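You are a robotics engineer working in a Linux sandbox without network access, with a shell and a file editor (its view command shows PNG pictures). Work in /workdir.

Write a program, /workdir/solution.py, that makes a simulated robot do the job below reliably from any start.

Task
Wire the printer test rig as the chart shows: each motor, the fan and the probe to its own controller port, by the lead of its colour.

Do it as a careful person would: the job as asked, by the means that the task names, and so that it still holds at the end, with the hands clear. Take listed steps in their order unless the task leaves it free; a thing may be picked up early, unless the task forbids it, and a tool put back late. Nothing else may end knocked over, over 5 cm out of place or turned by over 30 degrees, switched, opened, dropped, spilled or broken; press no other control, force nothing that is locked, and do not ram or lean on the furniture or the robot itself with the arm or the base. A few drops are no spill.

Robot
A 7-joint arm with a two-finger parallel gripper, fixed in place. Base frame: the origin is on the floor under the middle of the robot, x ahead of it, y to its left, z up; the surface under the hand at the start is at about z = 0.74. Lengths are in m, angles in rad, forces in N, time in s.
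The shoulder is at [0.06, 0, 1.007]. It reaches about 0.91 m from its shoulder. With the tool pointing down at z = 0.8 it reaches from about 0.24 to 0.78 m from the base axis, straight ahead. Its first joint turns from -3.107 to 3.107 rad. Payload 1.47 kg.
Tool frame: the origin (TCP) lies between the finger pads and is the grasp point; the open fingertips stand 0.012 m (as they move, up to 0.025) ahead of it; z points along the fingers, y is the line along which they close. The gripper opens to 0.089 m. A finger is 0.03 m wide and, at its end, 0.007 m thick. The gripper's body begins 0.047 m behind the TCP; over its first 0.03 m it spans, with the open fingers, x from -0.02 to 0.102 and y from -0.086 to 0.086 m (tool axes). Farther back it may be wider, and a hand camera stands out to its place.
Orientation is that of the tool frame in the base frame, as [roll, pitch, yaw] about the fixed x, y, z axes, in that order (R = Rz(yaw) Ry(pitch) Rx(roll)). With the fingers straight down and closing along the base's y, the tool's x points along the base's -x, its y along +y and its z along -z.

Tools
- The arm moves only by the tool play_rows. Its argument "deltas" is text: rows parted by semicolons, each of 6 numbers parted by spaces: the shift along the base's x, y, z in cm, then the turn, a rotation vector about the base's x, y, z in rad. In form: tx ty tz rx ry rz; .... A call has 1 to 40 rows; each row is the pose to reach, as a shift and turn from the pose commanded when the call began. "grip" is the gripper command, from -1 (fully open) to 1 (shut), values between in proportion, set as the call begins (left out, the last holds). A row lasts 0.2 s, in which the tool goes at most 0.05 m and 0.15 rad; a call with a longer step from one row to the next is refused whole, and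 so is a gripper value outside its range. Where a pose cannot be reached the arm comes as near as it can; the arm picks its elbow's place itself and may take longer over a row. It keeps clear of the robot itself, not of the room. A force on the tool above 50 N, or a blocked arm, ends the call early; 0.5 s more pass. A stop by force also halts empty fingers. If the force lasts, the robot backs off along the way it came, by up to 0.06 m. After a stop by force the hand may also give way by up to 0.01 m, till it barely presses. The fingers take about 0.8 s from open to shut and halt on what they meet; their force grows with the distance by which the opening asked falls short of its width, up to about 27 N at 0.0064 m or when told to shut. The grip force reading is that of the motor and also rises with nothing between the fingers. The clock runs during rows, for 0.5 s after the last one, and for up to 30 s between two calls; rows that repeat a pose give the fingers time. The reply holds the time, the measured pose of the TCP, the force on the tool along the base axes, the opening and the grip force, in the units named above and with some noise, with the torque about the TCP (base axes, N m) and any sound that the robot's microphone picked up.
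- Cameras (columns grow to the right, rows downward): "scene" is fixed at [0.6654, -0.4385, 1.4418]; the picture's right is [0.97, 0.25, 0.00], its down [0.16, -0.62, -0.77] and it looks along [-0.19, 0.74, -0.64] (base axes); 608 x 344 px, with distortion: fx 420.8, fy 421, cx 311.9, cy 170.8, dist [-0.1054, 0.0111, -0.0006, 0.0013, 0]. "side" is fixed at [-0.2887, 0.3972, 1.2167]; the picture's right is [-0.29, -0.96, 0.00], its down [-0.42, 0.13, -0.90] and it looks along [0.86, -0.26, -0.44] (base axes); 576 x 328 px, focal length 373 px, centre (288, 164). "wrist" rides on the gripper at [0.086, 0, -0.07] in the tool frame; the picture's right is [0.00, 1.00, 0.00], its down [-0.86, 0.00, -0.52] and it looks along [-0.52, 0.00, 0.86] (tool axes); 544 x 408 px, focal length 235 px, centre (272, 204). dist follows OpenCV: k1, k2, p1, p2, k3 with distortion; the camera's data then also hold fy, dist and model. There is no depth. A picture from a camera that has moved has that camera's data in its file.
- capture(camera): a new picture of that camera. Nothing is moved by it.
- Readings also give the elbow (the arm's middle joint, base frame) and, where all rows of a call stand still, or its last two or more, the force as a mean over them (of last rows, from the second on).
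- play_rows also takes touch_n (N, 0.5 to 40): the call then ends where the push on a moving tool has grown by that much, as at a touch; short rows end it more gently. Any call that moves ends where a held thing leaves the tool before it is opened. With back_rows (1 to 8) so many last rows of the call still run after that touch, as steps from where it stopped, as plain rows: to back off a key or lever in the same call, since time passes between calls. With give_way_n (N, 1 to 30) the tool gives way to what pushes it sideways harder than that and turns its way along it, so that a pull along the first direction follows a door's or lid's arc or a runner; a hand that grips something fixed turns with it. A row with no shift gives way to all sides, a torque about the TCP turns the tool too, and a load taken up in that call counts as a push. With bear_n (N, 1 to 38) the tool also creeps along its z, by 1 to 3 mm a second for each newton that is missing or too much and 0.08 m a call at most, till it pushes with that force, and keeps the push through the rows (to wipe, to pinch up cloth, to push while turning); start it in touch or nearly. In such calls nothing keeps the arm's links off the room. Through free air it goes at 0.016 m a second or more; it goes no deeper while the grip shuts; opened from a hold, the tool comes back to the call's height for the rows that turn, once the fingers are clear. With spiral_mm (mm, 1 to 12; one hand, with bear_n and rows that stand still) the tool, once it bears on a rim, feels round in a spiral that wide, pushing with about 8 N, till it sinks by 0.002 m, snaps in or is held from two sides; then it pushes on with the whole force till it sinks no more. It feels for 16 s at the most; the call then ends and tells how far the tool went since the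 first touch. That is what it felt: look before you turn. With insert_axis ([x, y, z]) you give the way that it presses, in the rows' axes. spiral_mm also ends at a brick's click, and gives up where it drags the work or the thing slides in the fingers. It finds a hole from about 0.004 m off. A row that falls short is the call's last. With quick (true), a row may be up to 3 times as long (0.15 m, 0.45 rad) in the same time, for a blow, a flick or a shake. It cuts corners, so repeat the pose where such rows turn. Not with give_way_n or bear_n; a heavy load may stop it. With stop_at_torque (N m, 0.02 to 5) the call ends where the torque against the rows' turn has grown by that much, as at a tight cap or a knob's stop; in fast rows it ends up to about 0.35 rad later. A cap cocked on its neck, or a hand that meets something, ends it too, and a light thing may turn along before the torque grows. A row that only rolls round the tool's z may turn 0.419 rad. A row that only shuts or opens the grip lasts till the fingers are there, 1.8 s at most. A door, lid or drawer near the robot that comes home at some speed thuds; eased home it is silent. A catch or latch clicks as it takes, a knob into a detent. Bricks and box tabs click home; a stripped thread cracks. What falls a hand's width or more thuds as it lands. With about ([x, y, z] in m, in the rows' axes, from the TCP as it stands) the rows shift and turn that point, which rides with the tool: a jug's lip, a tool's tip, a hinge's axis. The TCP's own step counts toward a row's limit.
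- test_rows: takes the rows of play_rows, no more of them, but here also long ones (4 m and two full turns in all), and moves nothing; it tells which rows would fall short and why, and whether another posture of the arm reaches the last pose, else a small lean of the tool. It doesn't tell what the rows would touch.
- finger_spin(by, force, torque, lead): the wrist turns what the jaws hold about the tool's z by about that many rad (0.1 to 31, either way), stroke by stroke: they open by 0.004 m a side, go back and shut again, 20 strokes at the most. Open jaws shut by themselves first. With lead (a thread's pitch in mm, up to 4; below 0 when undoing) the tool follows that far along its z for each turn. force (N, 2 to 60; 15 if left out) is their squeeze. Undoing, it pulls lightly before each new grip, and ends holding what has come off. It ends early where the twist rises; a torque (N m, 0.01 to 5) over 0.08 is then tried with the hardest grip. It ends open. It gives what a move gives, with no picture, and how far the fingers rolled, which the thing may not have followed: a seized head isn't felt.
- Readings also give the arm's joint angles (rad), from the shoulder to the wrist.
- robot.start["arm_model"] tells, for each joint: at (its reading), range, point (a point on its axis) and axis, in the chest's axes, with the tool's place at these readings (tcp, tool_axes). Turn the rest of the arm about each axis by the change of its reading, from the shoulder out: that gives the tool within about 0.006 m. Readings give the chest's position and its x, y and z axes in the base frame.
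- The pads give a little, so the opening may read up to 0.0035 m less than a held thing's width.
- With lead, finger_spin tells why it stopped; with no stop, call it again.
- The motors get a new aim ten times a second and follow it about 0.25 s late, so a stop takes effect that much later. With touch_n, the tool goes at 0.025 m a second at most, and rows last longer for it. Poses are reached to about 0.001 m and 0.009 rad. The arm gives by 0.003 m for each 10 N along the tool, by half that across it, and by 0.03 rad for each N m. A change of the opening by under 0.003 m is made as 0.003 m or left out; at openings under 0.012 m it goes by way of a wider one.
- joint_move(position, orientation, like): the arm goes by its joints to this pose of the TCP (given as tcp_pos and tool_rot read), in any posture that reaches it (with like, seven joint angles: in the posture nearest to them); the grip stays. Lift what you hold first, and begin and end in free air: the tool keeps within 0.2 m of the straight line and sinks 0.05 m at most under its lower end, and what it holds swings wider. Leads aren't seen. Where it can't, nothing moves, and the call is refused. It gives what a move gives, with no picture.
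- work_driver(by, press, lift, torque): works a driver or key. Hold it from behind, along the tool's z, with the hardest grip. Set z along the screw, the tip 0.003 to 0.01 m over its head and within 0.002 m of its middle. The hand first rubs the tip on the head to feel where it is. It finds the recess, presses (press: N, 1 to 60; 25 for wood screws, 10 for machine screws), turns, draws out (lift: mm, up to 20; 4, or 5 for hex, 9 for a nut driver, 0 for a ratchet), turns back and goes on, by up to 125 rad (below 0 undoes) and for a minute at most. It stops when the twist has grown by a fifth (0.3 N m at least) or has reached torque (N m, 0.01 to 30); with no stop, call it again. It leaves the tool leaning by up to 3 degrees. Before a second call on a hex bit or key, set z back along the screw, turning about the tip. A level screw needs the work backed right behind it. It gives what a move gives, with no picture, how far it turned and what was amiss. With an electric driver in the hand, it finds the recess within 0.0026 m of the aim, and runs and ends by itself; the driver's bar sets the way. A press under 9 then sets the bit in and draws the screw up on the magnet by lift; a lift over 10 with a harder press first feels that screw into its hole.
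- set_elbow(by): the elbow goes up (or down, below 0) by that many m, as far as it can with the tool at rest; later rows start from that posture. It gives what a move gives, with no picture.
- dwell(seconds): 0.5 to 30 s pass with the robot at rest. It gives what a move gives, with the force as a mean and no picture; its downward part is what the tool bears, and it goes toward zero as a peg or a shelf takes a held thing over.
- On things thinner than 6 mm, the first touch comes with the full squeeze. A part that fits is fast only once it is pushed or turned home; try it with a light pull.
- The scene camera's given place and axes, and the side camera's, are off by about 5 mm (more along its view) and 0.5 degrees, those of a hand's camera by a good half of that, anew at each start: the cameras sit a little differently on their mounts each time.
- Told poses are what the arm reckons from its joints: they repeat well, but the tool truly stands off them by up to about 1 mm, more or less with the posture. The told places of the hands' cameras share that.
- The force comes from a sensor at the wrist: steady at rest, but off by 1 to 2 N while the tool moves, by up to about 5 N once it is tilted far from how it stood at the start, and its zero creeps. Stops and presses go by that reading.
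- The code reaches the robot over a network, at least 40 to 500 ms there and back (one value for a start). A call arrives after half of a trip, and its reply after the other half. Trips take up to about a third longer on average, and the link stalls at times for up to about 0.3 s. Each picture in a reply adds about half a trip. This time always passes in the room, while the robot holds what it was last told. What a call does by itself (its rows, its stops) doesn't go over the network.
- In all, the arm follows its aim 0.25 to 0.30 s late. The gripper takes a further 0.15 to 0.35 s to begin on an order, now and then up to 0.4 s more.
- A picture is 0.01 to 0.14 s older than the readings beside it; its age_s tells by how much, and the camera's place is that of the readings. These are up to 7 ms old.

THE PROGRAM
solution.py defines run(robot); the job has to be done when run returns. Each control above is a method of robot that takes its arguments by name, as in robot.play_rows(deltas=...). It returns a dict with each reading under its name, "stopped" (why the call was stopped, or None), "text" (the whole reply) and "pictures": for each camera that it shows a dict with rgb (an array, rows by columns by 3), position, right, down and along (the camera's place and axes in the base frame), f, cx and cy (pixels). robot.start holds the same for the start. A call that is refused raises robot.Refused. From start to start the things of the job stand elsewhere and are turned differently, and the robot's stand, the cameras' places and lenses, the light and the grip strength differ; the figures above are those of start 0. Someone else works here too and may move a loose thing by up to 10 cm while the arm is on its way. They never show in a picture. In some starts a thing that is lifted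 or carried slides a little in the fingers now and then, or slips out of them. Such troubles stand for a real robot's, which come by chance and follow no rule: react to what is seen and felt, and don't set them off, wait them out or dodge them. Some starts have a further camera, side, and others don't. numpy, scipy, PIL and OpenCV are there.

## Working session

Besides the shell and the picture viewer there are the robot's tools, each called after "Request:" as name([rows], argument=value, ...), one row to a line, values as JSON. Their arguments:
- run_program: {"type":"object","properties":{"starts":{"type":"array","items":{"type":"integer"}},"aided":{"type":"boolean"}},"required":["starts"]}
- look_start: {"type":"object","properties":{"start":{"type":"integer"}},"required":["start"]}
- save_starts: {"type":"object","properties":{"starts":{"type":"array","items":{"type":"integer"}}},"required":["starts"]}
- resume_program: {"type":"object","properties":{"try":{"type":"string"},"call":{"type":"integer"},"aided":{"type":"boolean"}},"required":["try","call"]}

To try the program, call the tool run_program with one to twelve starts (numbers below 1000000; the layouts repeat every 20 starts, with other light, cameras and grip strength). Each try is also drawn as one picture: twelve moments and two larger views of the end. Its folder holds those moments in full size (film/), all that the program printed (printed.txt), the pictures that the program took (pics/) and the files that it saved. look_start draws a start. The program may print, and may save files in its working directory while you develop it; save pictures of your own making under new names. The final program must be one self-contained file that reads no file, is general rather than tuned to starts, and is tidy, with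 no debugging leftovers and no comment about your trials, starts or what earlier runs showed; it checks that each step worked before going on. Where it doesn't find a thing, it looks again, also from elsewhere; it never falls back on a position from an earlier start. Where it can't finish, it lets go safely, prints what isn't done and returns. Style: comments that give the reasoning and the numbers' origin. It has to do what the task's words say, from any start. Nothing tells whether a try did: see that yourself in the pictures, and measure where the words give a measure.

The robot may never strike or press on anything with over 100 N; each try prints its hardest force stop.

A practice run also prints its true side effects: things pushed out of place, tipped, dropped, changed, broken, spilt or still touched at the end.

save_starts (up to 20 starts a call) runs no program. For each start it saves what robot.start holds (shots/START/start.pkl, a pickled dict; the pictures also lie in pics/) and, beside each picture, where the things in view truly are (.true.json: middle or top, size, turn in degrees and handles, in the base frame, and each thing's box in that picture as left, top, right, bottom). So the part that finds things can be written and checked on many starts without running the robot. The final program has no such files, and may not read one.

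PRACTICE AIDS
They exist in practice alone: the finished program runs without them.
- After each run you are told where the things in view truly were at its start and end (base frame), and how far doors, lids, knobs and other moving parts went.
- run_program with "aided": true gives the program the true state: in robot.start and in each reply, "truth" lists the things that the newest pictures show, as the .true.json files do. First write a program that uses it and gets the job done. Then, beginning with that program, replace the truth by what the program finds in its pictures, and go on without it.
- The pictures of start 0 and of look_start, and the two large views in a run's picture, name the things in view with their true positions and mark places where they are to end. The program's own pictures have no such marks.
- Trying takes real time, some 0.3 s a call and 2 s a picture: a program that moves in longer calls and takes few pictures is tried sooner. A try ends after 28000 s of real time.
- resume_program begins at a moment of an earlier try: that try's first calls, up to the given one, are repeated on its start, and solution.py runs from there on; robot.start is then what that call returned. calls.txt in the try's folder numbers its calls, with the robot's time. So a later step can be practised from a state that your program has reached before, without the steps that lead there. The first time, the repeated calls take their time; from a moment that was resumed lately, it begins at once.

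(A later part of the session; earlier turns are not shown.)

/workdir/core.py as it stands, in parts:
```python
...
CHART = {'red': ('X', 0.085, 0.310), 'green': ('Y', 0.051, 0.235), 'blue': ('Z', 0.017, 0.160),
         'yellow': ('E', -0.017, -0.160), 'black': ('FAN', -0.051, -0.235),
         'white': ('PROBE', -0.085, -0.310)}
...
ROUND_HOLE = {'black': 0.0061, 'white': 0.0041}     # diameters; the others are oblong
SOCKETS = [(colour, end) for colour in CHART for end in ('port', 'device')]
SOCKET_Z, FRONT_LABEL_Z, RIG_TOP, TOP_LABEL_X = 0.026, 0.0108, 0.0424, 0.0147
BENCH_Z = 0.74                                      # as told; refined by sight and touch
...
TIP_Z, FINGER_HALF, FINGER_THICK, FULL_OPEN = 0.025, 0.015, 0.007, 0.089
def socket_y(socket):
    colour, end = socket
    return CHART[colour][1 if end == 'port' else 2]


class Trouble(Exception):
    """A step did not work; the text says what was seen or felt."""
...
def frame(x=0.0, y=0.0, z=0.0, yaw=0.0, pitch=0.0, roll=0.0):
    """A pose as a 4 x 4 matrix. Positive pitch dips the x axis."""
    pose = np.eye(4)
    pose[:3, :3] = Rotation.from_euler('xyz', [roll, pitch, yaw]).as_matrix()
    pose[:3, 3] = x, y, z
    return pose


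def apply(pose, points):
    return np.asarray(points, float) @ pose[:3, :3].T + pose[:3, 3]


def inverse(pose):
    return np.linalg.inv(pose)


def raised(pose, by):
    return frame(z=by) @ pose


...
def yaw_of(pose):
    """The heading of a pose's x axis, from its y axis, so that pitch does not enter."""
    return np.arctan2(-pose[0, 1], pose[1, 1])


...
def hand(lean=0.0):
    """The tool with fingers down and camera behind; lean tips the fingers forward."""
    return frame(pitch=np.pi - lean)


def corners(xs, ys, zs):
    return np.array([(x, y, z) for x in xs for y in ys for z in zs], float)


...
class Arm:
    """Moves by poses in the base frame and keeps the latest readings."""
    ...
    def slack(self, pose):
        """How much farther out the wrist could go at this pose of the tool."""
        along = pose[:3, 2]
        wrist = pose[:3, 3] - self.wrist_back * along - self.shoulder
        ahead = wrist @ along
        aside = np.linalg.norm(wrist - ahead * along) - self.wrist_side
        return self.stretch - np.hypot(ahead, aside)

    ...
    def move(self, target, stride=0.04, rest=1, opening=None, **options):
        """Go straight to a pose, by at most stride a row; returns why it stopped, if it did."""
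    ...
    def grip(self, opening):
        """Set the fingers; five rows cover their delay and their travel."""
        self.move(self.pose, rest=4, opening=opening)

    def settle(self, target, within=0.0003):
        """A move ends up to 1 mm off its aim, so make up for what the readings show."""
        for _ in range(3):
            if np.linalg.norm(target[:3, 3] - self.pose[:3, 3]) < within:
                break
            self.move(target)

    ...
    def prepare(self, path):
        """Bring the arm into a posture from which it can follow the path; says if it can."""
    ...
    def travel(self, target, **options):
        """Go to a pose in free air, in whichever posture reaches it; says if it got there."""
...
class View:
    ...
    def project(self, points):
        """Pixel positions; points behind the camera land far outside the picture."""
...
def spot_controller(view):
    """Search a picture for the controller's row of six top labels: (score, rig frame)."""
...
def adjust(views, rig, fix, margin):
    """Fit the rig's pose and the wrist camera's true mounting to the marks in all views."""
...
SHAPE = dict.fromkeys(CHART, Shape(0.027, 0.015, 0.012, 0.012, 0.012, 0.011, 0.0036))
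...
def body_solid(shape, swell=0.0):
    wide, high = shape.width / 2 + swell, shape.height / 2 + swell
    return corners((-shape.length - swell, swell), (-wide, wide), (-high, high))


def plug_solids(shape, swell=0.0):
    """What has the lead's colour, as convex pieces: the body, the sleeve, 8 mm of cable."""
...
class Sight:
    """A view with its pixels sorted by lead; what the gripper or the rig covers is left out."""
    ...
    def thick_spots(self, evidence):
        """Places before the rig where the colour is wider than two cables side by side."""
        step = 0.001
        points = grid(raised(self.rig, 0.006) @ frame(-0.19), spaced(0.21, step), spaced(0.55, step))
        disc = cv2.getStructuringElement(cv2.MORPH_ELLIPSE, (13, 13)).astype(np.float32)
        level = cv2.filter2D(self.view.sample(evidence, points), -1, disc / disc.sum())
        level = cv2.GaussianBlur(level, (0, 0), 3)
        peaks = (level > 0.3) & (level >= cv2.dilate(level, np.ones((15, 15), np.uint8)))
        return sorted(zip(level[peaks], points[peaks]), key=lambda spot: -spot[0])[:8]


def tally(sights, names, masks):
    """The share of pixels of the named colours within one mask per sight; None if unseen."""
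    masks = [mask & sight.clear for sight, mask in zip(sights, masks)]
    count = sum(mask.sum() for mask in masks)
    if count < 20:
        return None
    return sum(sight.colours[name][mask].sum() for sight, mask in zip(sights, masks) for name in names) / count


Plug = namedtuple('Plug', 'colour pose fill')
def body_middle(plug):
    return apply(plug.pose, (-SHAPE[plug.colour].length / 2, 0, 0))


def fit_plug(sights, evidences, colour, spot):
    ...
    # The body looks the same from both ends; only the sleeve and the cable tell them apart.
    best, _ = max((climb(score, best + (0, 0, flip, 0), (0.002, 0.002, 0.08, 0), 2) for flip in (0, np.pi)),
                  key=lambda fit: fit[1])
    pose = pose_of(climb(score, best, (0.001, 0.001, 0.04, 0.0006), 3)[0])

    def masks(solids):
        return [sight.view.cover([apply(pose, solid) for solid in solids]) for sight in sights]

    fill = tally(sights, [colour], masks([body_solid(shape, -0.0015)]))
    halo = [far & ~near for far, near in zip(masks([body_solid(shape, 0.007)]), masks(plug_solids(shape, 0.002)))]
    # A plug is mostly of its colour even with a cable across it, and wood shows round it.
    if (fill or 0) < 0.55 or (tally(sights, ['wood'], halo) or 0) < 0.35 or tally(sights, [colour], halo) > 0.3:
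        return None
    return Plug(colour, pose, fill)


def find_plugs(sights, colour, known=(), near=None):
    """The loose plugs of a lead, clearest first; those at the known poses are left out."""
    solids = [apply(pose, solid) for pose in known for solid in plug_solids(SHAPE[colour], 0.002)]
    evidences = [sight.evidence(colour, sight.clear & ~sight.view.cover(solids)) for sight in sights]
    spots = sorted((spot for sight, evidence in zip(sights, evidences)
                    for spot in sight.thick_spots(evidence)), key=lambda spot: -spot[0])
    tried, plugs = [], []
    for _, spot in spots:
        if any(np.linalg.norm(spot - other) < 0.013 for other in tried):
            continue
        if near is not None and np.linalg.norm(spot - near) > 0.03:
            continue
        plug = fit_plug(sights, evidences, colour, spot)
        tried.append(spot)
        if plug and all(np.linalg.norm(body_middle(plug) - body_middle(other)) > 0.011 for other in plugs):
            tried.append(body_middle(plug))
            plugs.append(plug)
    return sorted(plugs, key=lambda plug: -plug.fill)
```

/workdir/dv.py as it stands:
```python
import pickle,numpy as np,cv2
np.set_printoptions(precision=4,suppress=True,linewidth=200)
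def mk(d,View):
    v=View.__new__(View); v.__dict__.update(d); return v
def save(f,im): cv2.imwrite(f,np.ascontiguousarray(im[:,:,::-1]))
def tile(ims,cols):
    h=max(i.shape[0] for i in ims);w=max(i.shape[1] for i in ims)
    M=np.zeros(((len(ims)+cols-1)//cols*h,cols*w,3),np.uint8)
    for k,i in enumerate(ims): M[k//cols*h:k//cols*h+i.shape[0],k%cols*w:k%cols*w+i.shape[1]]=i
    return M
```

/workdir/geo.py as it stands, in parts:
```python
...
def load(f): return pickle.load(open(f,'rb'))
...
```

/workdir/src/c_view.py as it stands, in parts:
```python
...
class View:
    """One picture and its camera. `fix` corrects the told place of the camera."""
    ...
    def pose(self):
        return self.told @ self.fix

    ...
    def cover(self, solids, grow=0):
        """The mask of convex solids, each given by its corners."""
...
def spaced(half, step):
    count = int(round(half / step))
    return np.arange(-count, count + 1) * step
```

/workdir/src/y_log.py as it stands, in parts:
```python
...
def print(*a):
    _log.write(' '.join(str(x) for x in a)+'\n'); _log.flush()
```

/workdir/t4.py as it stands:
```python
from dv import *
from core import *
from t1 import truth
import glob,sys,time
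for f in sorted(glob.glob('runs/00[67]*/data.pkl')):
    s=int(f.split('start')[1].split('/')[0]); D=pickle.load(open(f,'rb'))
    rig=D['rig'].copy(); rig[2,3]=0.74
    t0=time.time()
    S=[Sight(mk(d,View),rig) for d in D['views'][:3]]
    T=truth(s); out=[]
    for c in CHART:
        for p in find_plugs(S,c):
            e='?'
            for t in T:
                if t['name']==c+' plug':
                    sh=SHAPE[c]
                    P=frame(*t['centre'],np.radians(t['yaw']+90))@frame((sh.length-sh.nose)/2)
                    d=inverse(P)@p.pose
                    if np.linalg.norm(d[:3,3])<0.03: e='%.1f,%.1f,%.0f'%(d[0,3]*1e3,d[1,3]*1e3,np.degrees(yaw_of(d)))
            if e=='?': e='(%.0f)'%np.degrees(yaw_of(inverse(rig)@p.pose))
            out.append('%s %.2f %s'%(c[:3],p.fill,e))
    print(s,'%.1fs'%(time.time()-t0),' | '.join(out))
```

View /workdir/v/a.png

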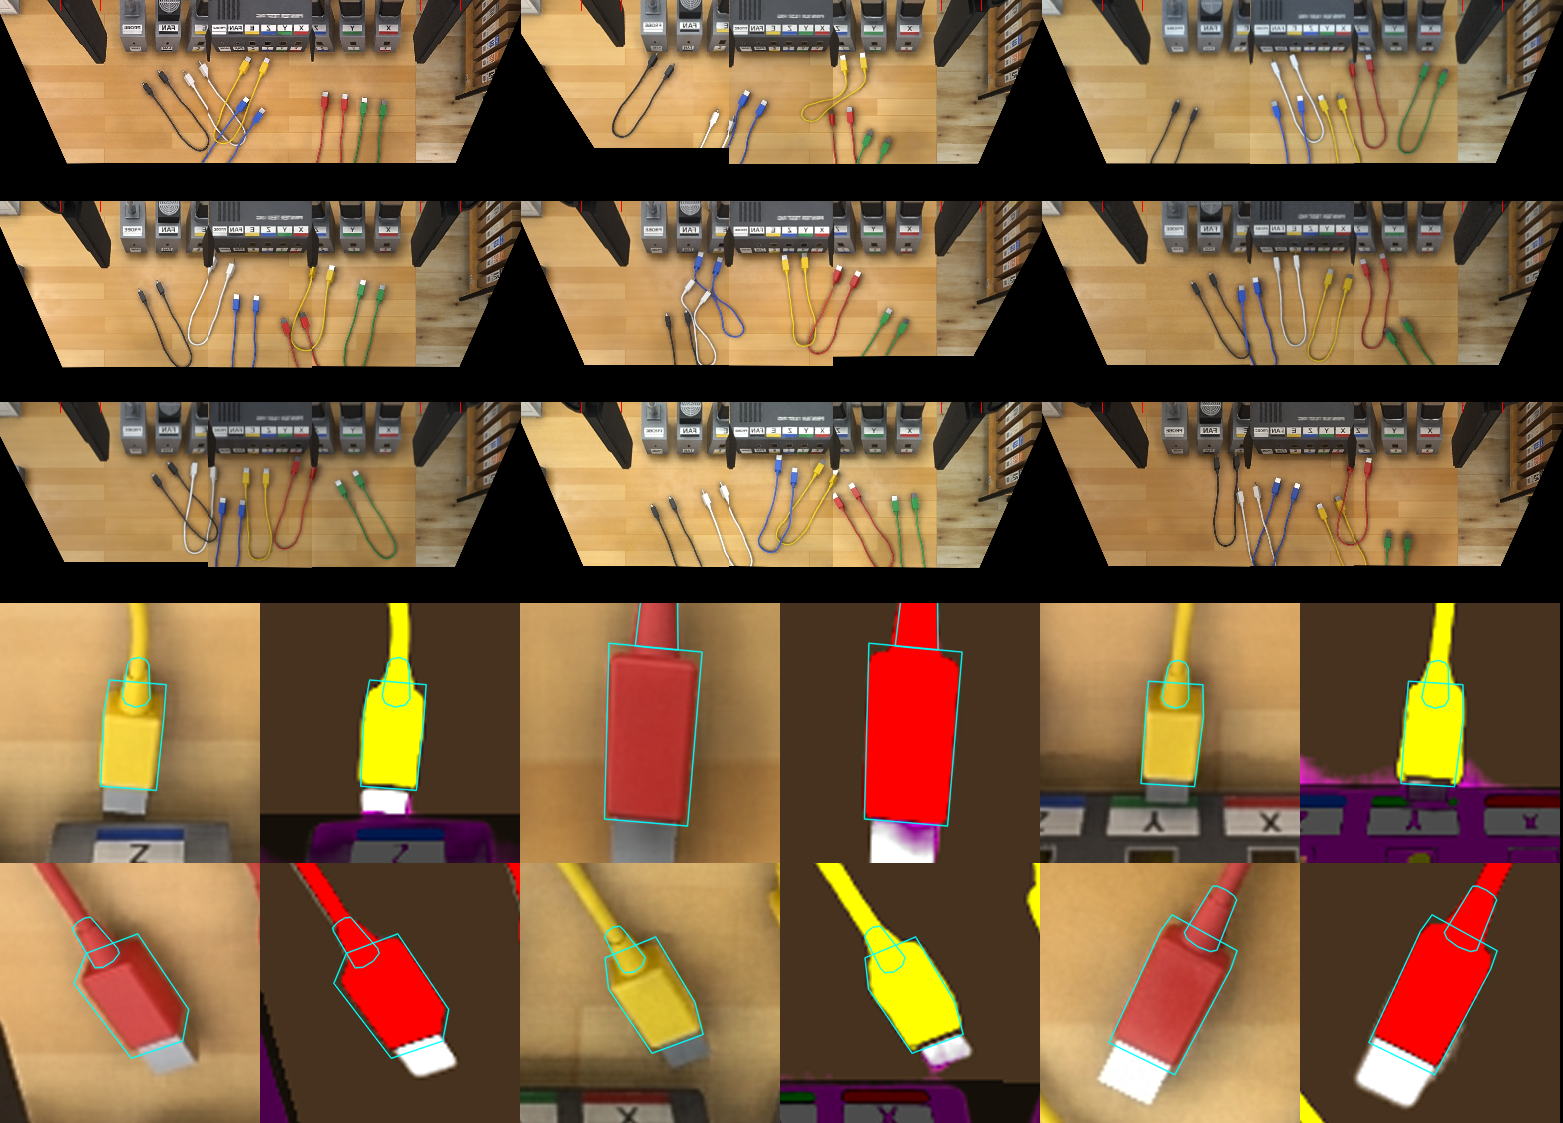

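```bash
cd /workdir; python3 - <<'EOF'
s=open('src/f_find.py').read()
s=s.replace("spaced(0.21, step), spaced(0.55, step))","spaced(0.2, step), spaced(0.45, step))")
a=s.index("    fill = tally("); b=s.index("def find_plugs")
s=s[:a]+'''    core = masks([body_solid(shape, -0.0015)])
    halo = [far & ~near for far, near in zip(masks([body_solid(shape, 0.007)]), masks(plug_solids(shape, 0.002)))]
    fill = tally(sights, [colour], core)
    # A plug is of its own colour but for a cable across it, and wood shows round it.
    if (fill > 0.5 and tally(sights, CHART, core) > 0.85
            and tally(sights, ['wood'], halo) > 0.3 and tally(sights, [colour], halo) < 0.3):
        return Plug(colour, pose, fill)
    return None


'''+s[b:]
s=s.replace('''one mask per sight; None if unseen."""''','''one mask per sight."""''')
s=s.replace('''    if count < 20:
        return None
    return sum(sight.colours[name][mask].sum() for sight, mask in zip(sights, masks) for name in names) / count''','''    return sum(sight.colours[name][mask].sum() for sight, mask in zip(sights, masks)
               for name in names) / max(count, 20)''')
open('src/f_find.py','w').write(s)
EOF
cat > src/g_job.py <<'EOF'


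# ---------------------------------------------------------------------------- the job

GAP = 0.0035            # between each open finger and the plug
CARRY_Z = 0.05          # a carried plug's middle above the bench: it clears the plugged-in ones


def hold_for(lean):
    """The tool in the plug's frame: fingers 3 mm behind the body's front, 1 mm above its foot."""
    sin, cos = np.sin(lean), np.cos(lean)
    return frame(-0.003 - TIP_Z * sin - FINGER_HALF * cos, 0,
                 -0.005 + TIP_Z * cos + FINGER_HALF * sin) @ hand(lean)


class Job:
    def __init__(self, robot):
        self.robot = robot
        self.arm = Arm(robot)
        self.fix = np.eye(4)
        self.mount = inverse(self.arm.pose) @ View(robot.start['pictures']['wrist']).told
        self.rig = None
        self.wired = set()
        self.failures = {}

    # ------------------------------------------------------------------------ looking

    def look(self):
        picture = self.robot.capture(camera='wrist')['pictures']['wrist']
        return View(picture, self.fix, self.mount, self.arm.opening)

    def leaning(self, spot, least=0.0):
        """The hand at this spot, tipped forward as far as its reach asks for."""
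        for lean in np.arange(least, 0.6, 0.05):
            if self.arm.slack(spot @ hand(lean)) > 0.012:
                break
        return spot @ hand(lean)

    def look_from(self, spot, lean=0.0, **options):
        return self.look() if self.arm.travel(self.leaning(spot, lean), **options) else None

    def search_views(self):
        """The pictures at hand, then new ones from high up, ever farther to both sides."""
        for picture in self.robot.start['pictures'].values():
            yield View(picture)
        x, y = self.robot.start['tcp_pos'][:2]
        for swing in (0.0, 0.6, -0.6, 1.2, -1.2):
            view = self.look_from(frame(z=BENCH_Z + 0.35, yaw=np.arctan2(y, x) + swing) @ frame(0.45))
            if view:
                yield view

    def find_rig(self):
        self.arm.move(frame(z=max(0, BENCH_Z + 0.34 - self.arm.pose[2, 3])) @ self.arm.pose,
                      opening=FULL_OPEN)
        for view in self.search_views():
            score, guess = spot_controller(view)
            if score < 0.6:
                continue
            # Check it from above the height of the chart (0.29 m) before going any lower.
            view = self.look_from(guess @ frame(-0.16, 0, 0.34))
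            score, guess = spot_controller(view) if view else (0, None)
            if score > 0.7:
                return guess
        raise Trouble('the controller is nowhere in sight')

    def measure_rig(self):
        self.rig = self.find_rig()
        self.arm.park_spot = apply(self.rig, (-0.2, 0, 0))
        views = [self.look_from(self.rig @ frame(-0.09, 0, 0.15))]
        for margin in (0.012, 0.005):
            self.rig, self.fix, count, miss = adjust(views, self.rig, self.fix, margin)
        for x, y, z, yaw, lean in ((-0.05, 0, 0.095, 0.5, 0), (-0.06, 0.235, 0.095, 0, 0.35),
                                   (-0.06, 0.19, 0.11, 0, 0), (-0.06, 0, 0.095, 0, 0.45),
                                   (-0.05, 0, 0.095, -0.5, 0), (-0.06, -0.19, 0.11, 0, 0),
                                   (-0.06, -0.235, 0.095, 0, 0.35)):
            view = self.look_from(self.rig @ frame(x, y, z, yaw), lean)
            if view:
                views.append(view)
        for margin in (0.006, 0.003):
            self.rig, self.fix, count, miss = adjust(views, self.rig, self.fix, margin)

    def survey(self):
        """Three views that take in the bench before the rig, the nearest first."""
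        ys = (-0.25, 0.0, 0.25)
        side = 1 if apply(inverse(self.rig), self.arm.pose[:3, 3])[1] < 0 else -1
        views = [self.look_from(self.rig @ frame(-0.09, y, 0.18), -0.18, opening=FULL_OPEN) for y in ys[::side]]
        return [Sight(view, self.rig) for view in views if view]

    # ------------------------------------------------------------------------ planning

    def seat(self, socket):
        return self.rig @ frame(0, socket_y(socket), SOCKET_Z)

    def seated_poses(self, colour):
        return [self.seat(socket) for socket in self.wired if socket[0] == colour]

    def choose_hold(self, plug, socket):
        """The least lean (and, for a round plug, roll in the socket) that reaches both ends."""
        rolls = (0, 0.15, -0.15, 0.3, -0.3, 0.45, -0.45) if plug.colour in ROUND_HOLE else (0,)
        options = sorted(((lean, roll) for lean in np.arange(0, 0.53, 0.04) for roll in rolls),
                         key=lambda option: option[0] + 0.6 * abs(option[1]))
        for lean, roll in options:
            hold, seat = hold_for(lean), self.seat(socket) @ frame(roll=roll)
            poses = (plug.pose @ hold, raised(plug.pose, CARRY_Z) @ hold, seat @ frame(0.008) @ hold)
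            if min(self.arm.slack(pose) for pose in poses) > 0.008:
                return hold, seat
        return None

    def crowding(self, sights, plug):
        """How much of the fingers' landing places is not bare wood (0 to 1)."""
        shape = SHAPE[plug.colour]
        near, far = shape.width / 2 + 0.003, shape.width / 2 + GAP + FINGER_THICK + 0.002
        pads = [apply(plug.pose, corners((-0.035, -0.001), (side * near, side * far), (-0.004,))) for side in (1, -1)]
        own = [apply(plug.pose, solid) for solid in plug_solids(shape, 0.002)]
        return max(1 - tally(sights, ['wood'], [sight.view.cover([pad]) & ~sight.view.cover(own) for sight in sights]) for pad in pads)

    def rank_moves(self, sights):
        moves = []
        for colour in CHART:
            free = sorted((socket for socket in SOCKETS if socket[0] == colour and socket not in self.wired), key=socket_y)
            if not free:
                continue
            plugs = find_plugs(sights, colour, self.seated_poses(colour))[:len(free)]
            plugs.sort(key=lambda plug: apply(inverse(self.rig), plug.pose[:3, 3])[1])
            pairs = zip(plugs, free) if len(plugs) == len(free) else [(plug, socket) for plug in plugs for socket in free]
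            for plug, socket in pairs:
                if not self.choose_hold(plug, socket):
                    print('unreachable', socket)
                    continue
                cost = (np.linalg.norm(plug.pose[:3, 3] - self.seat(socket)[:3, 3])
                        + 2 * self.crowding(sights, plug) + 3 * (1 - plug.fill)
                        + 0.3 * len(free) + 0.5 * self.failures.get(socket, 0))
                moves.append((cost, plug, socket))
        return sorted(moves, key=lambda move: move[0])

    # ------------------------------------------------------------------------ handling

    def close_look(self, plug):
        """The plug as seen from just above; it is followed if it has been moved a little."""
        for _ in range(3):
            spot = raised(plug.pose, 0.075)
            view = self.look_from(spot, opening=0.05)
            if not view:
                raise Trouble('cannot look at the plug')
            sight = Sight(view, self.rig)
            found = find_plugs([sight], plug.colour, self.seated_poses(plug.colour), body_middle(plug))
            if not found:
                raise Trouble('the %s plug is no longer where it was' % plug.colour)
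            last, plug = plug, min(found, key=lambda other: np.linalg.norm(body_middle(other) - body_middle(plug)))
            if np.linalg.norm(plug.pose[:3, 3] - last.pose[:3, 3]) < 0.008:
                break
        return plug

    def pick(self, plug, hold):
        arm, width = self.arm, SHAPE[plug.colour].width
        grasp = plug.pose @ hold
        arm.move(raised(grasp, 0.03), opening=width + 2 * GAP, rest=2)
        stopped = arm.move(grasp, touch_n=4)
        short = arm.pose[2, 3] - grasp[2, 3]
        print('descent', stopped, short)
        if short > 0.005:
            raise Trouble('the fingers landed on something')
        if stopped:
            arm.move(raised(arm.pose, 0.001))
        arm.grip(0)
        print('grip', arm.opening, arm.force)
        if abs(arm.opening - width) > 0.002:
            raise Trouble('the fingers closed to %.4f' % arm.opening)
        # The fingers centre and align the plug; its place along them stays as it was seen.
        off = inverse(plug.pose) @ arm.pose
        hold = off.copy()
        hold[1, 3] = 0
        return hold

    def pull(self, target, touch=5):
        stopped = self.arm.move(target, touch_n=touch)
        if stopped:
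            raise Trouble('the lead holds back: %s' % stopped)

    def insert(self, socket, seat, hold):
        arm, shape = self.arm, SHAPE[socket[0]]
        before = seat @ frame(-shape.nose - 0.005) @ hold
        self.pull(before)
        arm.settle(before)
        self.note('before', socket, hold)
        stopped = arm.move(seat @ frame(-shape.nose + 0.005) @ hold, touch_n=3)
        print('touch', bool(stopped), self.depth(seat, hold), arm.force)
        arm.move(arm.pose, rest=2, bear_n=36, spiral_mm=4, insert_axis=[float(v) for v in seat[:3, 0]])
        print('spiral', self.depth(seat, hold), arm.force, {k: v for k, v in arm.state.items() if k not in STD})
        self.note('in', socket, hold)
        heard = arm.state.get('heard')
        push = -arm.force @ seat[:3, 0]
        arm.move(frame(*(-seat[:3, 0] * max(push, 0) * 0.00015)) @ arm.pose)
        print('eased', self.depth(seat, hold), arm.force)
        if not heard:
            raise Trouble('no click')

    def depth(self, seat, hold):
        return (1000 * (inverse(seat) @ self.arm.pose @ inverse(hold))[:3, 3]).round(1)

    def note(self, *args):
        pass

    def let_go(self, width):
        self.arm.grip(width + 2 * GAP)
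        self.arm.move(raised(self.arm.pose, 0.05))

    def transfer(self, plug, socket):
        plug = self.close_look(plug)
        choice = self.choose_hold(plug, socket)
        if not choice:
            raise Trouble('out of reach')
        hold, seat = choice
        lifted = raised(plug.pose, CARRY_Z - 0.006)
        above = raised(seat @ frame(-SHAPE[plug.colour].nose - 0.012), CARRY_Z - SOCKET_Z)
        if not self.arm.prepare([pose @ hold for pose in (lifted, plug.pose, lifted, above, seat)]):
            raise Trouble('no posture carries the plug to its socket')
        self.arm.move(lifted @ hold)
        hold = self.pick(plug, hold)
        self.note('picked', socket, hold)
        self.pull(lifted @ hold)
        self.pull(above @ hold)
        self.insert(socket, seat, hold)
        self.wired.add(socket)

    def wire_all(self):
        for _ in range(20):
            if len(self.wired) == len(SOCKETS):
                break
            moves = self.rank_moves(self.survey())
            if not moves:
                raise Trouble('no plug in sight')
            cost, plug, socket = moves[0]
            print('MOVE', socket, round(cost, 2), apply(inverse(self.rig), plug.pose[:3, 3]), np.degrees(yaw_of(inverse(self.rig) @ plug.pose)).round())
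            try:
                self.transfer(plug, socket)
            except Trouble as trouble:
                print('TROUBLE', trouble)
                self.failures[socket] = self.failures.get(socket, 0) + 1
            self.let_go(SHAPE[plug.colour].width)
EOF
cat > src/z_dev.py <<'EOF'

import pickle
np.set_printoptions(precision=3,suppress=True,linewidth=200)
STD={'time','tcp_pos','tool_rot','wrist_force','ft_torque','gripper_width','gripper_force','joint angles','elbow','chest position','chest axes','text','pictures','truth'}
def run(robot):
    j=Job(robot); N=[]
    def note(what,socket,hold):
        v=j.look(); N.append(dict(what=what,socket=socket,hold=hold,view=v.__dict__,rig=j.rig,state={k:x for k,x in j.arm.state.items() if k!='pictures'}))
    j.note=note
    try:
        j.measure_rig(); print('rig',j.rig[:3,3],yaw_of(j.rig)); j.wire_all()
        print('DONE',len(j.wired),j.arm.state['time']); j.survey()
    except Exception:
        import traceback; print(traceback.format_exc())
    pickle.dump(N,open('notes.pkl','wb'))
EOF
cat > build.sh <<'EOF'
cat src/a_model.py src/b_arm.py src/c_view.py src/d_rig.py src/e_leads.py src/f_find.py src/g_job.py > core.py
cat core.py src/y_log.py src/z_dev.py > solution.py
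EOF
sh build.sh; python3 t4.py | cut -c1-400 | awk -F'|' '{print $1, NF}'
```

```text
12 1.8s red 1.00 0.1,-0.2,0  12
2 1.4s red 1.00 -1.7,0.2,0  12
4 2.0s red 0.99 -1.2,-0.8,1  12
5 2.2s red 1.00 -2.1,1.9,-0  11
9 2.4s red 0.97 -0.6,1.2,1  15
0 2.4s red 0.99 -1.3,-0.4,-0  12
14 2.7s red 0.99 -0.6,0.0,1  12
16 2.4s red 0.99 -2.0,-1.5,-1  11
27 2.1s red 1.00 -0.4,1.8,-0  12
```

Request:
run_program(starts=[4,16])

```text
start 4: the program ran to its end; ended at 747 s after 533 calls; force stops 0; side effects: none; picture: runs/008_start4/film.png
truly, at the start (base frame, m): red lead middle [0.35, -0.307, 0.743]; red plug middle [0.439, -0.395, 0.746], turned -145.0 degrees; red plug middle [0.399, -0.421, 0.746], turned -145.0 degrees; green lead middle [0.421, -0.216, 0.743]; green plug middle [0.543, -0.245, 0.746], turned -114.0 degrees; green plug middle [0.523, -0.289, 0.746], turned -114.0 degrees; blue lead middle [0.149, -0.364, 0.744]; blue plug middle [0.245, -0.449, 0.746], turned -143.0 degrees; blue plug middle [0.193, -0.483, 0.746], turned -151.0 degrees; yellow lead middle [0.242, -0.29, 0.743]; yellow plug middle [0.318, -0.382, 0.746], turned -152.0 degrees; yellow plug middle [0.284, -0.412, 0.746], turned -157.0 degrees; black lead middle [-0.081, -0.597, 0.743]; black plug middle [0.041, -0.62, 0.746], turned -112.0 degrees; black plug middle [0.023, -0.664, 0.746], turned -112.0 degrees; white lead middle [0.24, -0.435, 0.743]
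truly, at the end (base frame, m): red lead middle [0.393, -0.323, 0.753]; red plug middle [0.553, -0.313, 0.766], turned -133.0 degrees; red plug middle [0.395, -0.472, 0.766], turned -136.0 degrees; green lead middle [0.414, -0.272, 0.748]; green plug middle [0.501, -0.366, 0.766], turned -135.0 degrees; green plug middle [0.522, -0.294, 0.746], turned -91.0 degrees; blue lead middle [0.3, -0.413, 0.756]; blue plug middle [0.448, -0.419, 0.766], turned -135.0 degrees; blue plug middle [0.345, -0.519, 0.766], turned -135.0 degrees; yellow lead middle [0.26, -0.429, 0.746]; yellow plug middle [0.323, -0.545, 0.766], turned -136.0 degrees; yellow plug middle [0.28, -0.532, 0.746], turned -152.0 degrees; black lead middle [0.152, -0.553, 0.753]; black plug middle [0.297, -0.567, 0.765], turned -135.0 degrees; black plug middle [0.168, -0.697, 0.766], turned -136.0 degrees; white lead middle [0.267, -0.472, 0.753]

start 16: the program ran to its end; ended at 962 s after 601 calls; force stops 0; side effects: none; picture: runs/008_start16/film.png
truly, at the start (base frame, m): red lead middle [0.228, 0.49, 0.743]; red plug middle [0.341, 0.545, 0.746], turned -75.0 degrees; red plug middle [0.353, 0.499, 0.746], turned -75.0 degrees; green lead middle [0.136, 0.538, 0.743]; green plug middle [0.22, 0.631, 0.746], turned -53.0 degrees; green plug middle [0.249, 0.593, 0.746], turned -53.0 degrees; blue lead middle [0.431, 0.358, 0.744]; blue plug middle [0.475, 0.462, 0.746], turned -41.0 degrees; blue plug middle [0.523, 0.456, 0.746], turned -40.0 degrees; yellow lead middle [0.395, 0.407, 0.743]; yellow plug middle [0.402, 0.532, 0.746], turned -16.0 degrees; yellow plug middle [0.446, 0.52, 0.746], turned -15.0 degrees; black lead middle [0.541, 0.136, 0.743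]; black plug middle [0.645, 0.201, 0.746], turned -69.0 degrees; black plug middle [0.662, 0.157, 0.746], turned -69.0 degrees; white lead middle [0.474, 0.244, 0.743]
truly, at the end (base frame, m): red lead middle [0.32, 0.535, 0.752]; red plug middle [0.314, 0.695, 0.766], turned -44.0 degrees; red plug middle [0.472, 0.536, 0.766], turned -47.0 degrees; green lead middle [0.359, 0.513, 0.757]; green plug middle [0.367, 0.642, 0.766], turned -45.0 degrees; green plug middle [0.524, 0.476, 0.748], turned -112.0 degrees; blue lead middle [0.399, 0.446, 0.753]; blue plug middle [0.42, 0.589, 0.766], turned -44.0 degrees; blue plug middle [0.52, 0.488, 0.766], turned -46.0 degrees; yellow lead middle [0.397, 0.408, 0.743]; yellow plug middle [0.411, 0.531, 0.746], turned -16.0 degrees; yellow plug middle [0.444, 0.523, 0.746], turned -14.0 degrees; black lead middle [0.541, 0.136, 0.743]; black plug middle [0.645, 0.201, 0.746], turned -69.0 degrees; black plug middle [0.662, 0.157, 0.746], turned -69.0 degrees; white lead middle [0.595, 0.26, 0.753]
```

```bash
cd /workdir; cut -c1-220 runs/008_start4/log.txt | head -70
```

```text
rig [ 0.339 -0.538  0.739] -0.7848026561643822
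MOVE ('red', 'port') 0.71 [-0.034  0.123  0.006] -10.0
descent None 0.000621963327377073
grip 0.0151 [-0.3  0.1  0. ]
touch True [-9.7  1.1 -0.2] [ 1.  -1.1 -0.9]
spiral [ 1.5  1.2 -1.9] [-2.4  3.2  3.1] {'stopped': 'stopped in row 3: it sank and bears again, or is held from two sides; the commanded pose is now the measured one', 'mean force': [-8.9, 10.14, 2.68], "joints allow a 
eased [ 1.6  1.2 -1.9] [-0.8  0.9  2.4]
MOVE ('red', 'device') 0.49 [-0.023  0.171  0.006] -3.0
descent stopped in row 2: the force on the tool changed by as much as was asked; the commanded pose now lies on the row's line, as far along as the tool got 0.0002219633273771171
grip 0.0151 [ 0.1 -0.2  0. ]
touch True [-10.6   0.9  -0.1] [-0.4  0.3 -0.1]
spiral [ 1.7  1.4 -0.9] [-3.   2.6  2.3] {'stopped': 'stopped in row 3: it sank and bears again, or is held from two sides; the commanded pose is now the measured one', 'mean force': [-10.39, 9.81, 3.26], "joints allow a
eased [ 1.7  1.4 -0.9] [-0.3  0.2 -0.1]
MOVE ('white', 'port') 0.7 [-0.015 -0.025  0.006] -22.0
descent None 0.0003219633273771061
grip 0.0121 [-0.3 -0.1  0.1]
touch True [-14.    0.5  -0.3] [0.  0.1 0.2]
spiral [ 1.8  1.4 -0.6] [-2.2  2.8  0.6] {'stopped': 'stopped in row 3: it sank and bears again, or is held from two sides; the commanded pose is now the measured one', 'mean force': [-7.59, 10.46, 2.84], "joints allow a
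eased [ 1.8  1.4 -0.6] [-0.8  0.1 -0.1]
MOVE ('black', 'device') 0.77 [-0.127 -0.31   0.006] 24.0
descent None 0.000721963327377062
grip 0.0121 [-0.2 -0.7  1.2]
touch True [-9.7  1.1  0.1] [ 0.3 -2.  -0.4]
spiral [ 0.6  1.2 -1.3] [-0.4  0.4  0.3] {'stopped': 'stopped in row 3: it sank and bears again, or is held from two sides; the commanded pose is now the measured one', 'mean force': [-7.4, 6.13, 1.2], 'out of reach, app
eased [ 0.5  1.2 -1.3] [-0.2  0.2 -0.1]
MOVE ('black', 'port') 0.57 [-0.091 -0.164  0.006] 41.0
descent None 0.0005219633273770841
grip 0.0121 [-0.1 -0.5  0.1]
touch True [-8.9  0.9 -0.1] [2.2 0.1 1.8]
spiral [ 0.4  1.  -2. ] [-1.6  3.2  1.5] {'stopped': 'stopped in row 3: it sank and bears again, or is held from two sides; the commanded pose is now the measured one', 'mean force': [-6.94, 7.26, 1.71], "joints allow a 
eased [ 0.4  1.  -2. ] [-0.4  0.   0.3]
MOVE ('yellow', 'port') 0.78 [-0.12   0.094  0.006] -16.0
descent stopped in row 2: the force on the tool changed by as much as was asked; the commanded pose now lies on the row's line, as far along as the tool got 0.0003219633273771061
grip 0.0148 [ 0.1 -0.3  0.3]
touch True [-13.9   0.6  -0.9] [-0.1  0.  -0.1]
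spiral [ 0.3  1.2 -2.6] [-2.2  3.3  3.2] {'stopped': 'stopped in row 3: it sank and bears again, or is held from two sides; the commanded pose is now the measured one', 'mean force': [-10.72, 12.33, 3.2], "joints allow a
eased [ 0.3  1.2 -2.6] [-0.8  0.8  2.5]
MOVE ('white', 'device') 0.83 [-0.032 -0.069  0.006] -6.0
descent stopped in row 1: the force on the tool changed by as much as was asked; the commanded pose now lies on the row's line, as far along as the tool got 0.023303200260274104
TROUBLE the fingers landed on something
MOVE ('green', 'device') 0.86 [-0.056  0.353  0.006] 21.0
descent None 0.0005219633273770841
grip 0.0148 [ 0.  -0.2  0.3]
touch True [-11.2   0.8  -0.3] [ 0.  -0.2 -0.2]
spiral [ 1.5  0.9 -1.3] [-2.4  2.8  2.7] {'stopped': 'stopped in row 3: it sank and bears again, or is held from two sides; the commanded pose is now the measured one', 'mean force': [-8.66, 8.48, 3.29], "joints allow a 
eased [ 1.5  0.9 -1.3] [-0.8  0.9  2.5]
MOVE ('yellow', 'device') 0.99 [-0.078 -0.003  0.006] -4.0
descent stopped in row 1: the force on the tool changed by as much as was asked; the commanded pose now lies on the row's line, as far along as the tool got 0.012121963327377139
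TROUBLE the fingers landed on something
MOVE ('blue', 'port') 1.13 [-0.136 -0.066  0.006] -16.0
descent stopped in row 2: the force on the tool changed by as much as was asked; the commanded pose now lies on the row's line, as far along as the tool got 0.0038219633273770537
grip 0.0148 [-0.2 -0.5  0.1]
touch True [-9.3  1.2 -0.4] [ 1.4 -1.4 -0.2]
spiral [ 0.1  1.2 -1.7] [-1.2  2.4  0.7] {'stopped': 'stopped in row 3: it sank and bears again, or is held from two sides; the commanded pose is now the measured one', 'mean force': [-10.6, 12.42, 2.91], "joints allow a
eased [ 0.1  1.2 -1.7] [-0.1  0.1  0. ]
TROUBLE no click
MOVE ('green', 'port') 1.28 [-0.039  0.31   0.006] 38.0
descent None 0.0004219633273770951
grip 0.0151 [-0.9  0.1  0.1]
TROUBLE the lead holds back: stopped in row 2: the force on the tool changed by as much as was asked; the commanded pose now lies on the row's line, as far along as the tool got
MOVE ('green', 'port') 1.63 [-0.039  0.309  0.006] 42.0
descent None 0.000721963327377062
grip 0.0148 [-1.3  0.7  0.3]
TROUBLE the lead holds back: stopped in row 2: the force on the tool changed by as much as was asked; the commanded pose now lies on the row's line, as far along as the tool got
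MOVE ('white', 'device') 1.61 [-0.032 -0.068  0.006] -0.0
descent stopped in row 1: the force on the tool changed by as much as was asked; the commanded pose now lies on the row's line, as far along as the tool got 0.023003200260274137
TROUBLE the fingers landed on something
MOVE ('green', 'port') 2.07 [-0.039  0.306  0.006] 44.0
descent stopped in row 2: the force on the tool changed by as much as was asked; the commanded pose now lies on the row's line, as far along as the tool got 0.0005219633273770841
grip 0.0148 [-1.7  0.9  0.2]
```

View /workdir/runs/008_start4/film.png

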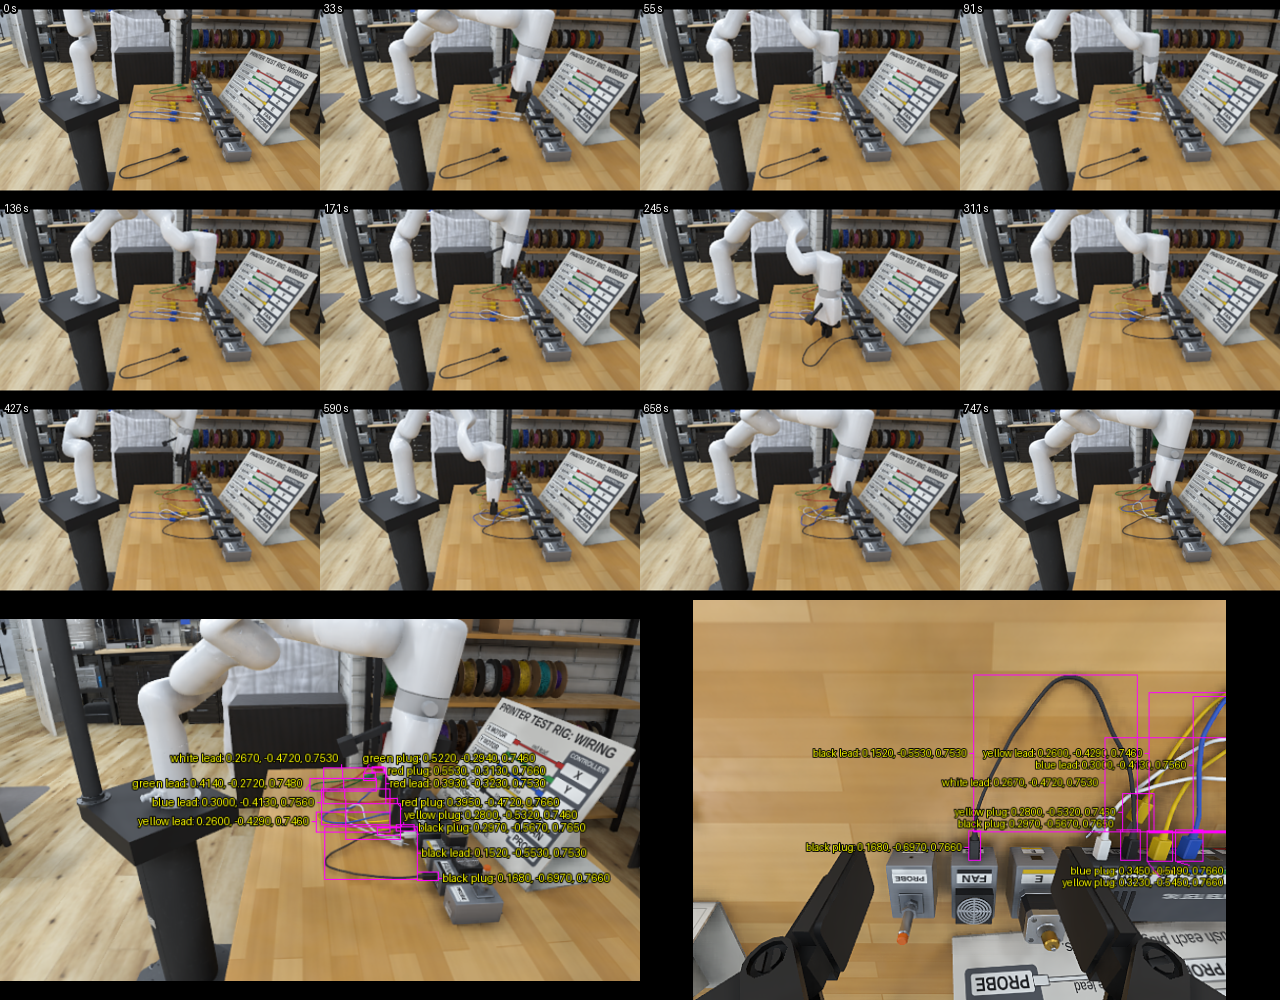

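```bash
cd /workdir; sed -i 's/: the force on the tool changed by as much as was asked; the commanded pose now lies on the row.s line, as far along as the tool got//' runs/008*/log.txt; grep -E "^(MOVE|TROUBLE|eased)" runs/008_start16/log.txt | cut -c1-110; grep spiral runs/008_start4/log.txt | tail -2 | cut -c1-900; ls runs/008_start4 runs/008_start4/pics | head -20
cat > nt.py <<'EOF'
from dv import *
from core import *
import sys
N=pickle.load(open(sys.argv[1]+'/notes.pkl','rb'))
ims=[]
sel=sys.argv[2].split(',') if len(sys.argv)>2 else None
for i,n in enumerate(N):
    if sel and str(i) not in sel and n['socket'][0] not in sel: continue
    v=mk(n['view'],View); k=2
    big=cv2.resize(v.rgb,None,fx=k,fy=k,interpolation=cv2.INTER_CUBIC)
    P=v.tool@inverse(n['hold'])
    for s in plug_solids(SHAPE[n['socket'][0]])[:1]:
        h=cv2.convexHull(np.round(16*((v.project(apply(P,s))+.5)*k-.5)).astype(np.int32)); cv2.polylines(big,[h],True,(0,255,255),1,cv2.LINE_AA,4)
    im=big[k*150:k*310,k*207:k*337].copy(); cv2.putText(im,'%d %s %s'%(i,n['what'],n['socket'][1]),(3,14),0,.5,(255,255,255)); ims.append(im)
save('v/a.png',tile(ims[:18],6))
EOF
python3 nt.py runs/008_start4 red,black,white,yellow
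```

```text
MOVE ('blue', 'port') 0.67 [-0.02  -0.007  0.006] 5.0
eased [ 2.4 -0.1 -1.6] [-1.3 -0.6  2.4]
MOVE ('blue', 'device') 0.66 [-0.039  0.039  0.006] 1.0
eased [ 0.4  0.2 -1.3] [-1.2 -1.1  0.4]
MOVE ('white', 'port') 0.73 [-0.084 -0.151  0.006] -24.0
eased [ 2.   0.3 -1.4] [-1.3 -0.9  2.2]
MOVE ('white', 'device') 0.48 [-0.102 -0.197  0.006] -32.0
eased [ 0.4  0.2 -0.3] [-1.1 -0.4 -0.6]
MOVE ('black', 'device') 0.79 [-0.133 -0.32   0.006] -24.0
TROUBLE the black plug is no longer where it was
MOVE ('red', 'device') 0.78 [-0.088  0.181  0.006] -31.0
eased [ 1.9 -0.2 -0.1] [-7.5 -7.1  1.5]
MOVE ('green', 'port') 0.89 [-0.118  0.282  0.006] -8.0
eased [-7.9 -0.3 -3.2] [-4.5 -6.3  6.3]
TROUBLE no click
MOVE ('green', 'device') 0.81 [-0.145  0.344  0.006] 49.0
eased [ 2.2  0.1 -1.3] [-0.2 -1.  -0.2]
MOVE ('black', 'device') 1.26 [-0.133 -0.32   0.006] -24.0
TROUBLE the black plug is no longer where it was
MOVE ('red', 'port') 1.53 [-0.091  0.122  0.006] 6.0
TROUBLE the fingers landed on something
MOVE ('yellow', 'port') 1.41 [-0.054  0.132  0.006] 32.0
TROUBLE the fingers landed on something
MOVE ('black', 'device') 1.77 [-0.133 -0.32   0.006] -24.0
TROUBLE the black plug is no longer where it was
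MOVE ('yellow', 'port') 1.91 [-0.053  0.132  0.006] 32.0
TROUBLE the fingers landed on something
MOVE ('red', 'port') 1.84 [-0.09   0.121  0.006] -2.0
eased [ 2.4  0.2 -1.5] [-2.4 -2.3  1.2]
MOVE ('yellow', 'device') 1.92 [-0.032  0.098  0.006] 32.0
TROUBLE the fingers landed on something
MOVE ('black', 'device') 2.26 [-0.133 -0.321  0.006] -25.0
TROUBLE the black plug is no longer where it was
MOVE ('black', 'port') 2.37 [-0.114 -0.276  0.006] -25.0
TROUBLE the black plug is no longer where it was
MOVE ('yellow', 'device') 2.41 [-0.032  0.098  0.006] 31.0
TROUBLE the fingers landed on something
MOVE ('black', 'device') 2.78 [-0.134 -0.32   0.006] -24.0
TROUBLE the black plug is no longer where it was
MOVE ('black', 'port') 2.85 [-0.114 -0.276  0.006] -24.0
TROUBLE the black plug is no longer where it was
spiral [ 0.1  1.2 -1.7] [-1.2  2.4  0.7] {'stopped': 'stopped in row 3: it sank and bears again, or is held from two sides; the commanded pose is now the measured one', 'mean force': [-10.6, 12.42, 2.91], "joints allow a turn about the tool's z of": [0.698, -6.283], 'the tool went since the first touch': [0.0086, -0.0092, 0.001], 'stopped in row 3': 'it sank and bears again, or is held from two sides; the commanded pose is now the measured one'}
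spiral [-1.6  0.9 -2. ] [-0.4  0.2  0.1] {'stopped': 'stopped in row 3: it sank and bears again, or is held from two sides; the commanded pose is now the measured one', 'mean force': [-11.03, 11.58, 2.81], "joints allow a turn about the tool's z of": [0.349, -6.283], 'the tool went since the first touch': [0.0102, -0.0102, 0.0004], 'heard': 'snap', 'stopped in row 3': 'it sank and bears again, or is held from two sides; the commanded pose is now the measured one'}
runs/008_start4:
calls.txt
film
film.png
log.txt
notes.pkl
pics
printed.txt
solution.py

runs/008_start4/pics:
000_scene.json
000_scene.png
000_side.json
000_side.png
000_wrist.json
000_wrist.png
005_wrist.json
005_wrist.png
009_wrist.jsonTraceback (most recent call last):
  File "/workdir/nt.py", line 2, in <module>
    from core import *
  File "/workdir/core.py", line 6, in <module>
    from scipy.optimize import least_squares
    from ._optimize import *
    from scipy.linalg import cholesky, issymmetric, LinAlgError
    from ._cythonized_array_utils import *
  File "scipy/linalg/_cythonized_array_utils.pyx", line 11, in init scipy.linalg._cythonized_array_utils
    from scipy._lib._array_api import (Array, array_namespace, is_lazy_array,
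                                       is_numpy, is_marray, xp_result_device,
                                       xp_size, xp_result_type)
    from scipy._lib.array_api_compat import (
    ...<11 lines>...
    )
    from numpy import *  # noqa: F403  # pyright: ignore[reportWildcardImportFromLibrary]
    ^^^^^^^^^^^^^^^^^^^
  File "<frozen importlib._bootstrap>", line 1418, in _handle_fromlist
  File "<frozen importlib._bootstrap>", line 1420, in _handle_fromlist
    import numpy.testing as testing
    from ._private import extbuild
    import pathlib
    from ._local import *
    import ntpath
  File "<frozen importlib._bootstrap>", line 1360, in _find_and_load
  File "<frozen importlib._bootstrap>", line 1331, in _find_and_load_unlocked
  File "<frozen importlib._bootstrap>", line 935, in _load_unlocked
  File "<frozen importlib._bootstrap>", line 1176, in exec_module
  File "<frozen ntpath>", line 172, in <module>
  File "/workdir/nt.py", line 9, in <module>
    v=mk(n['view'],View); k=2
                   ^^^^
NameError: name 'View' is not defined
```

View /workdir/v/a.png

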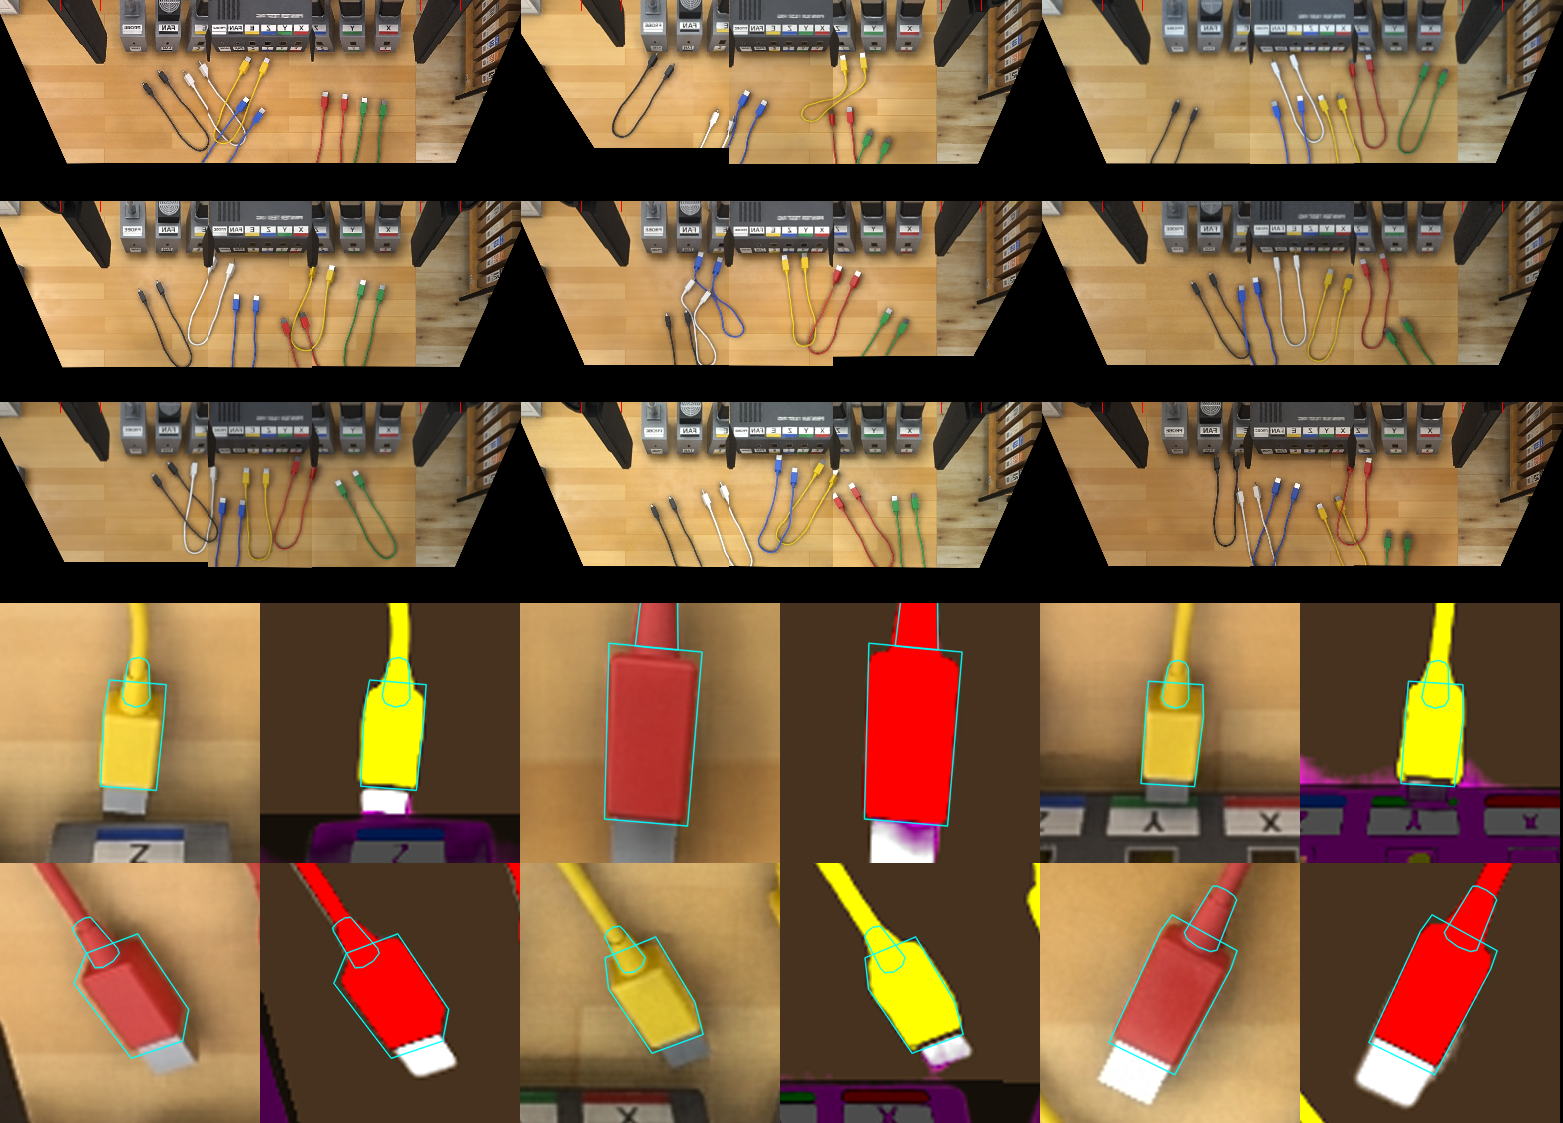

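```bash
cd /workdir; mv nt.py notes.py; python3 notes.py runs/008_start4 red,black,white,yellow 2>&1 | tail -3
```

```text
(no output)
```

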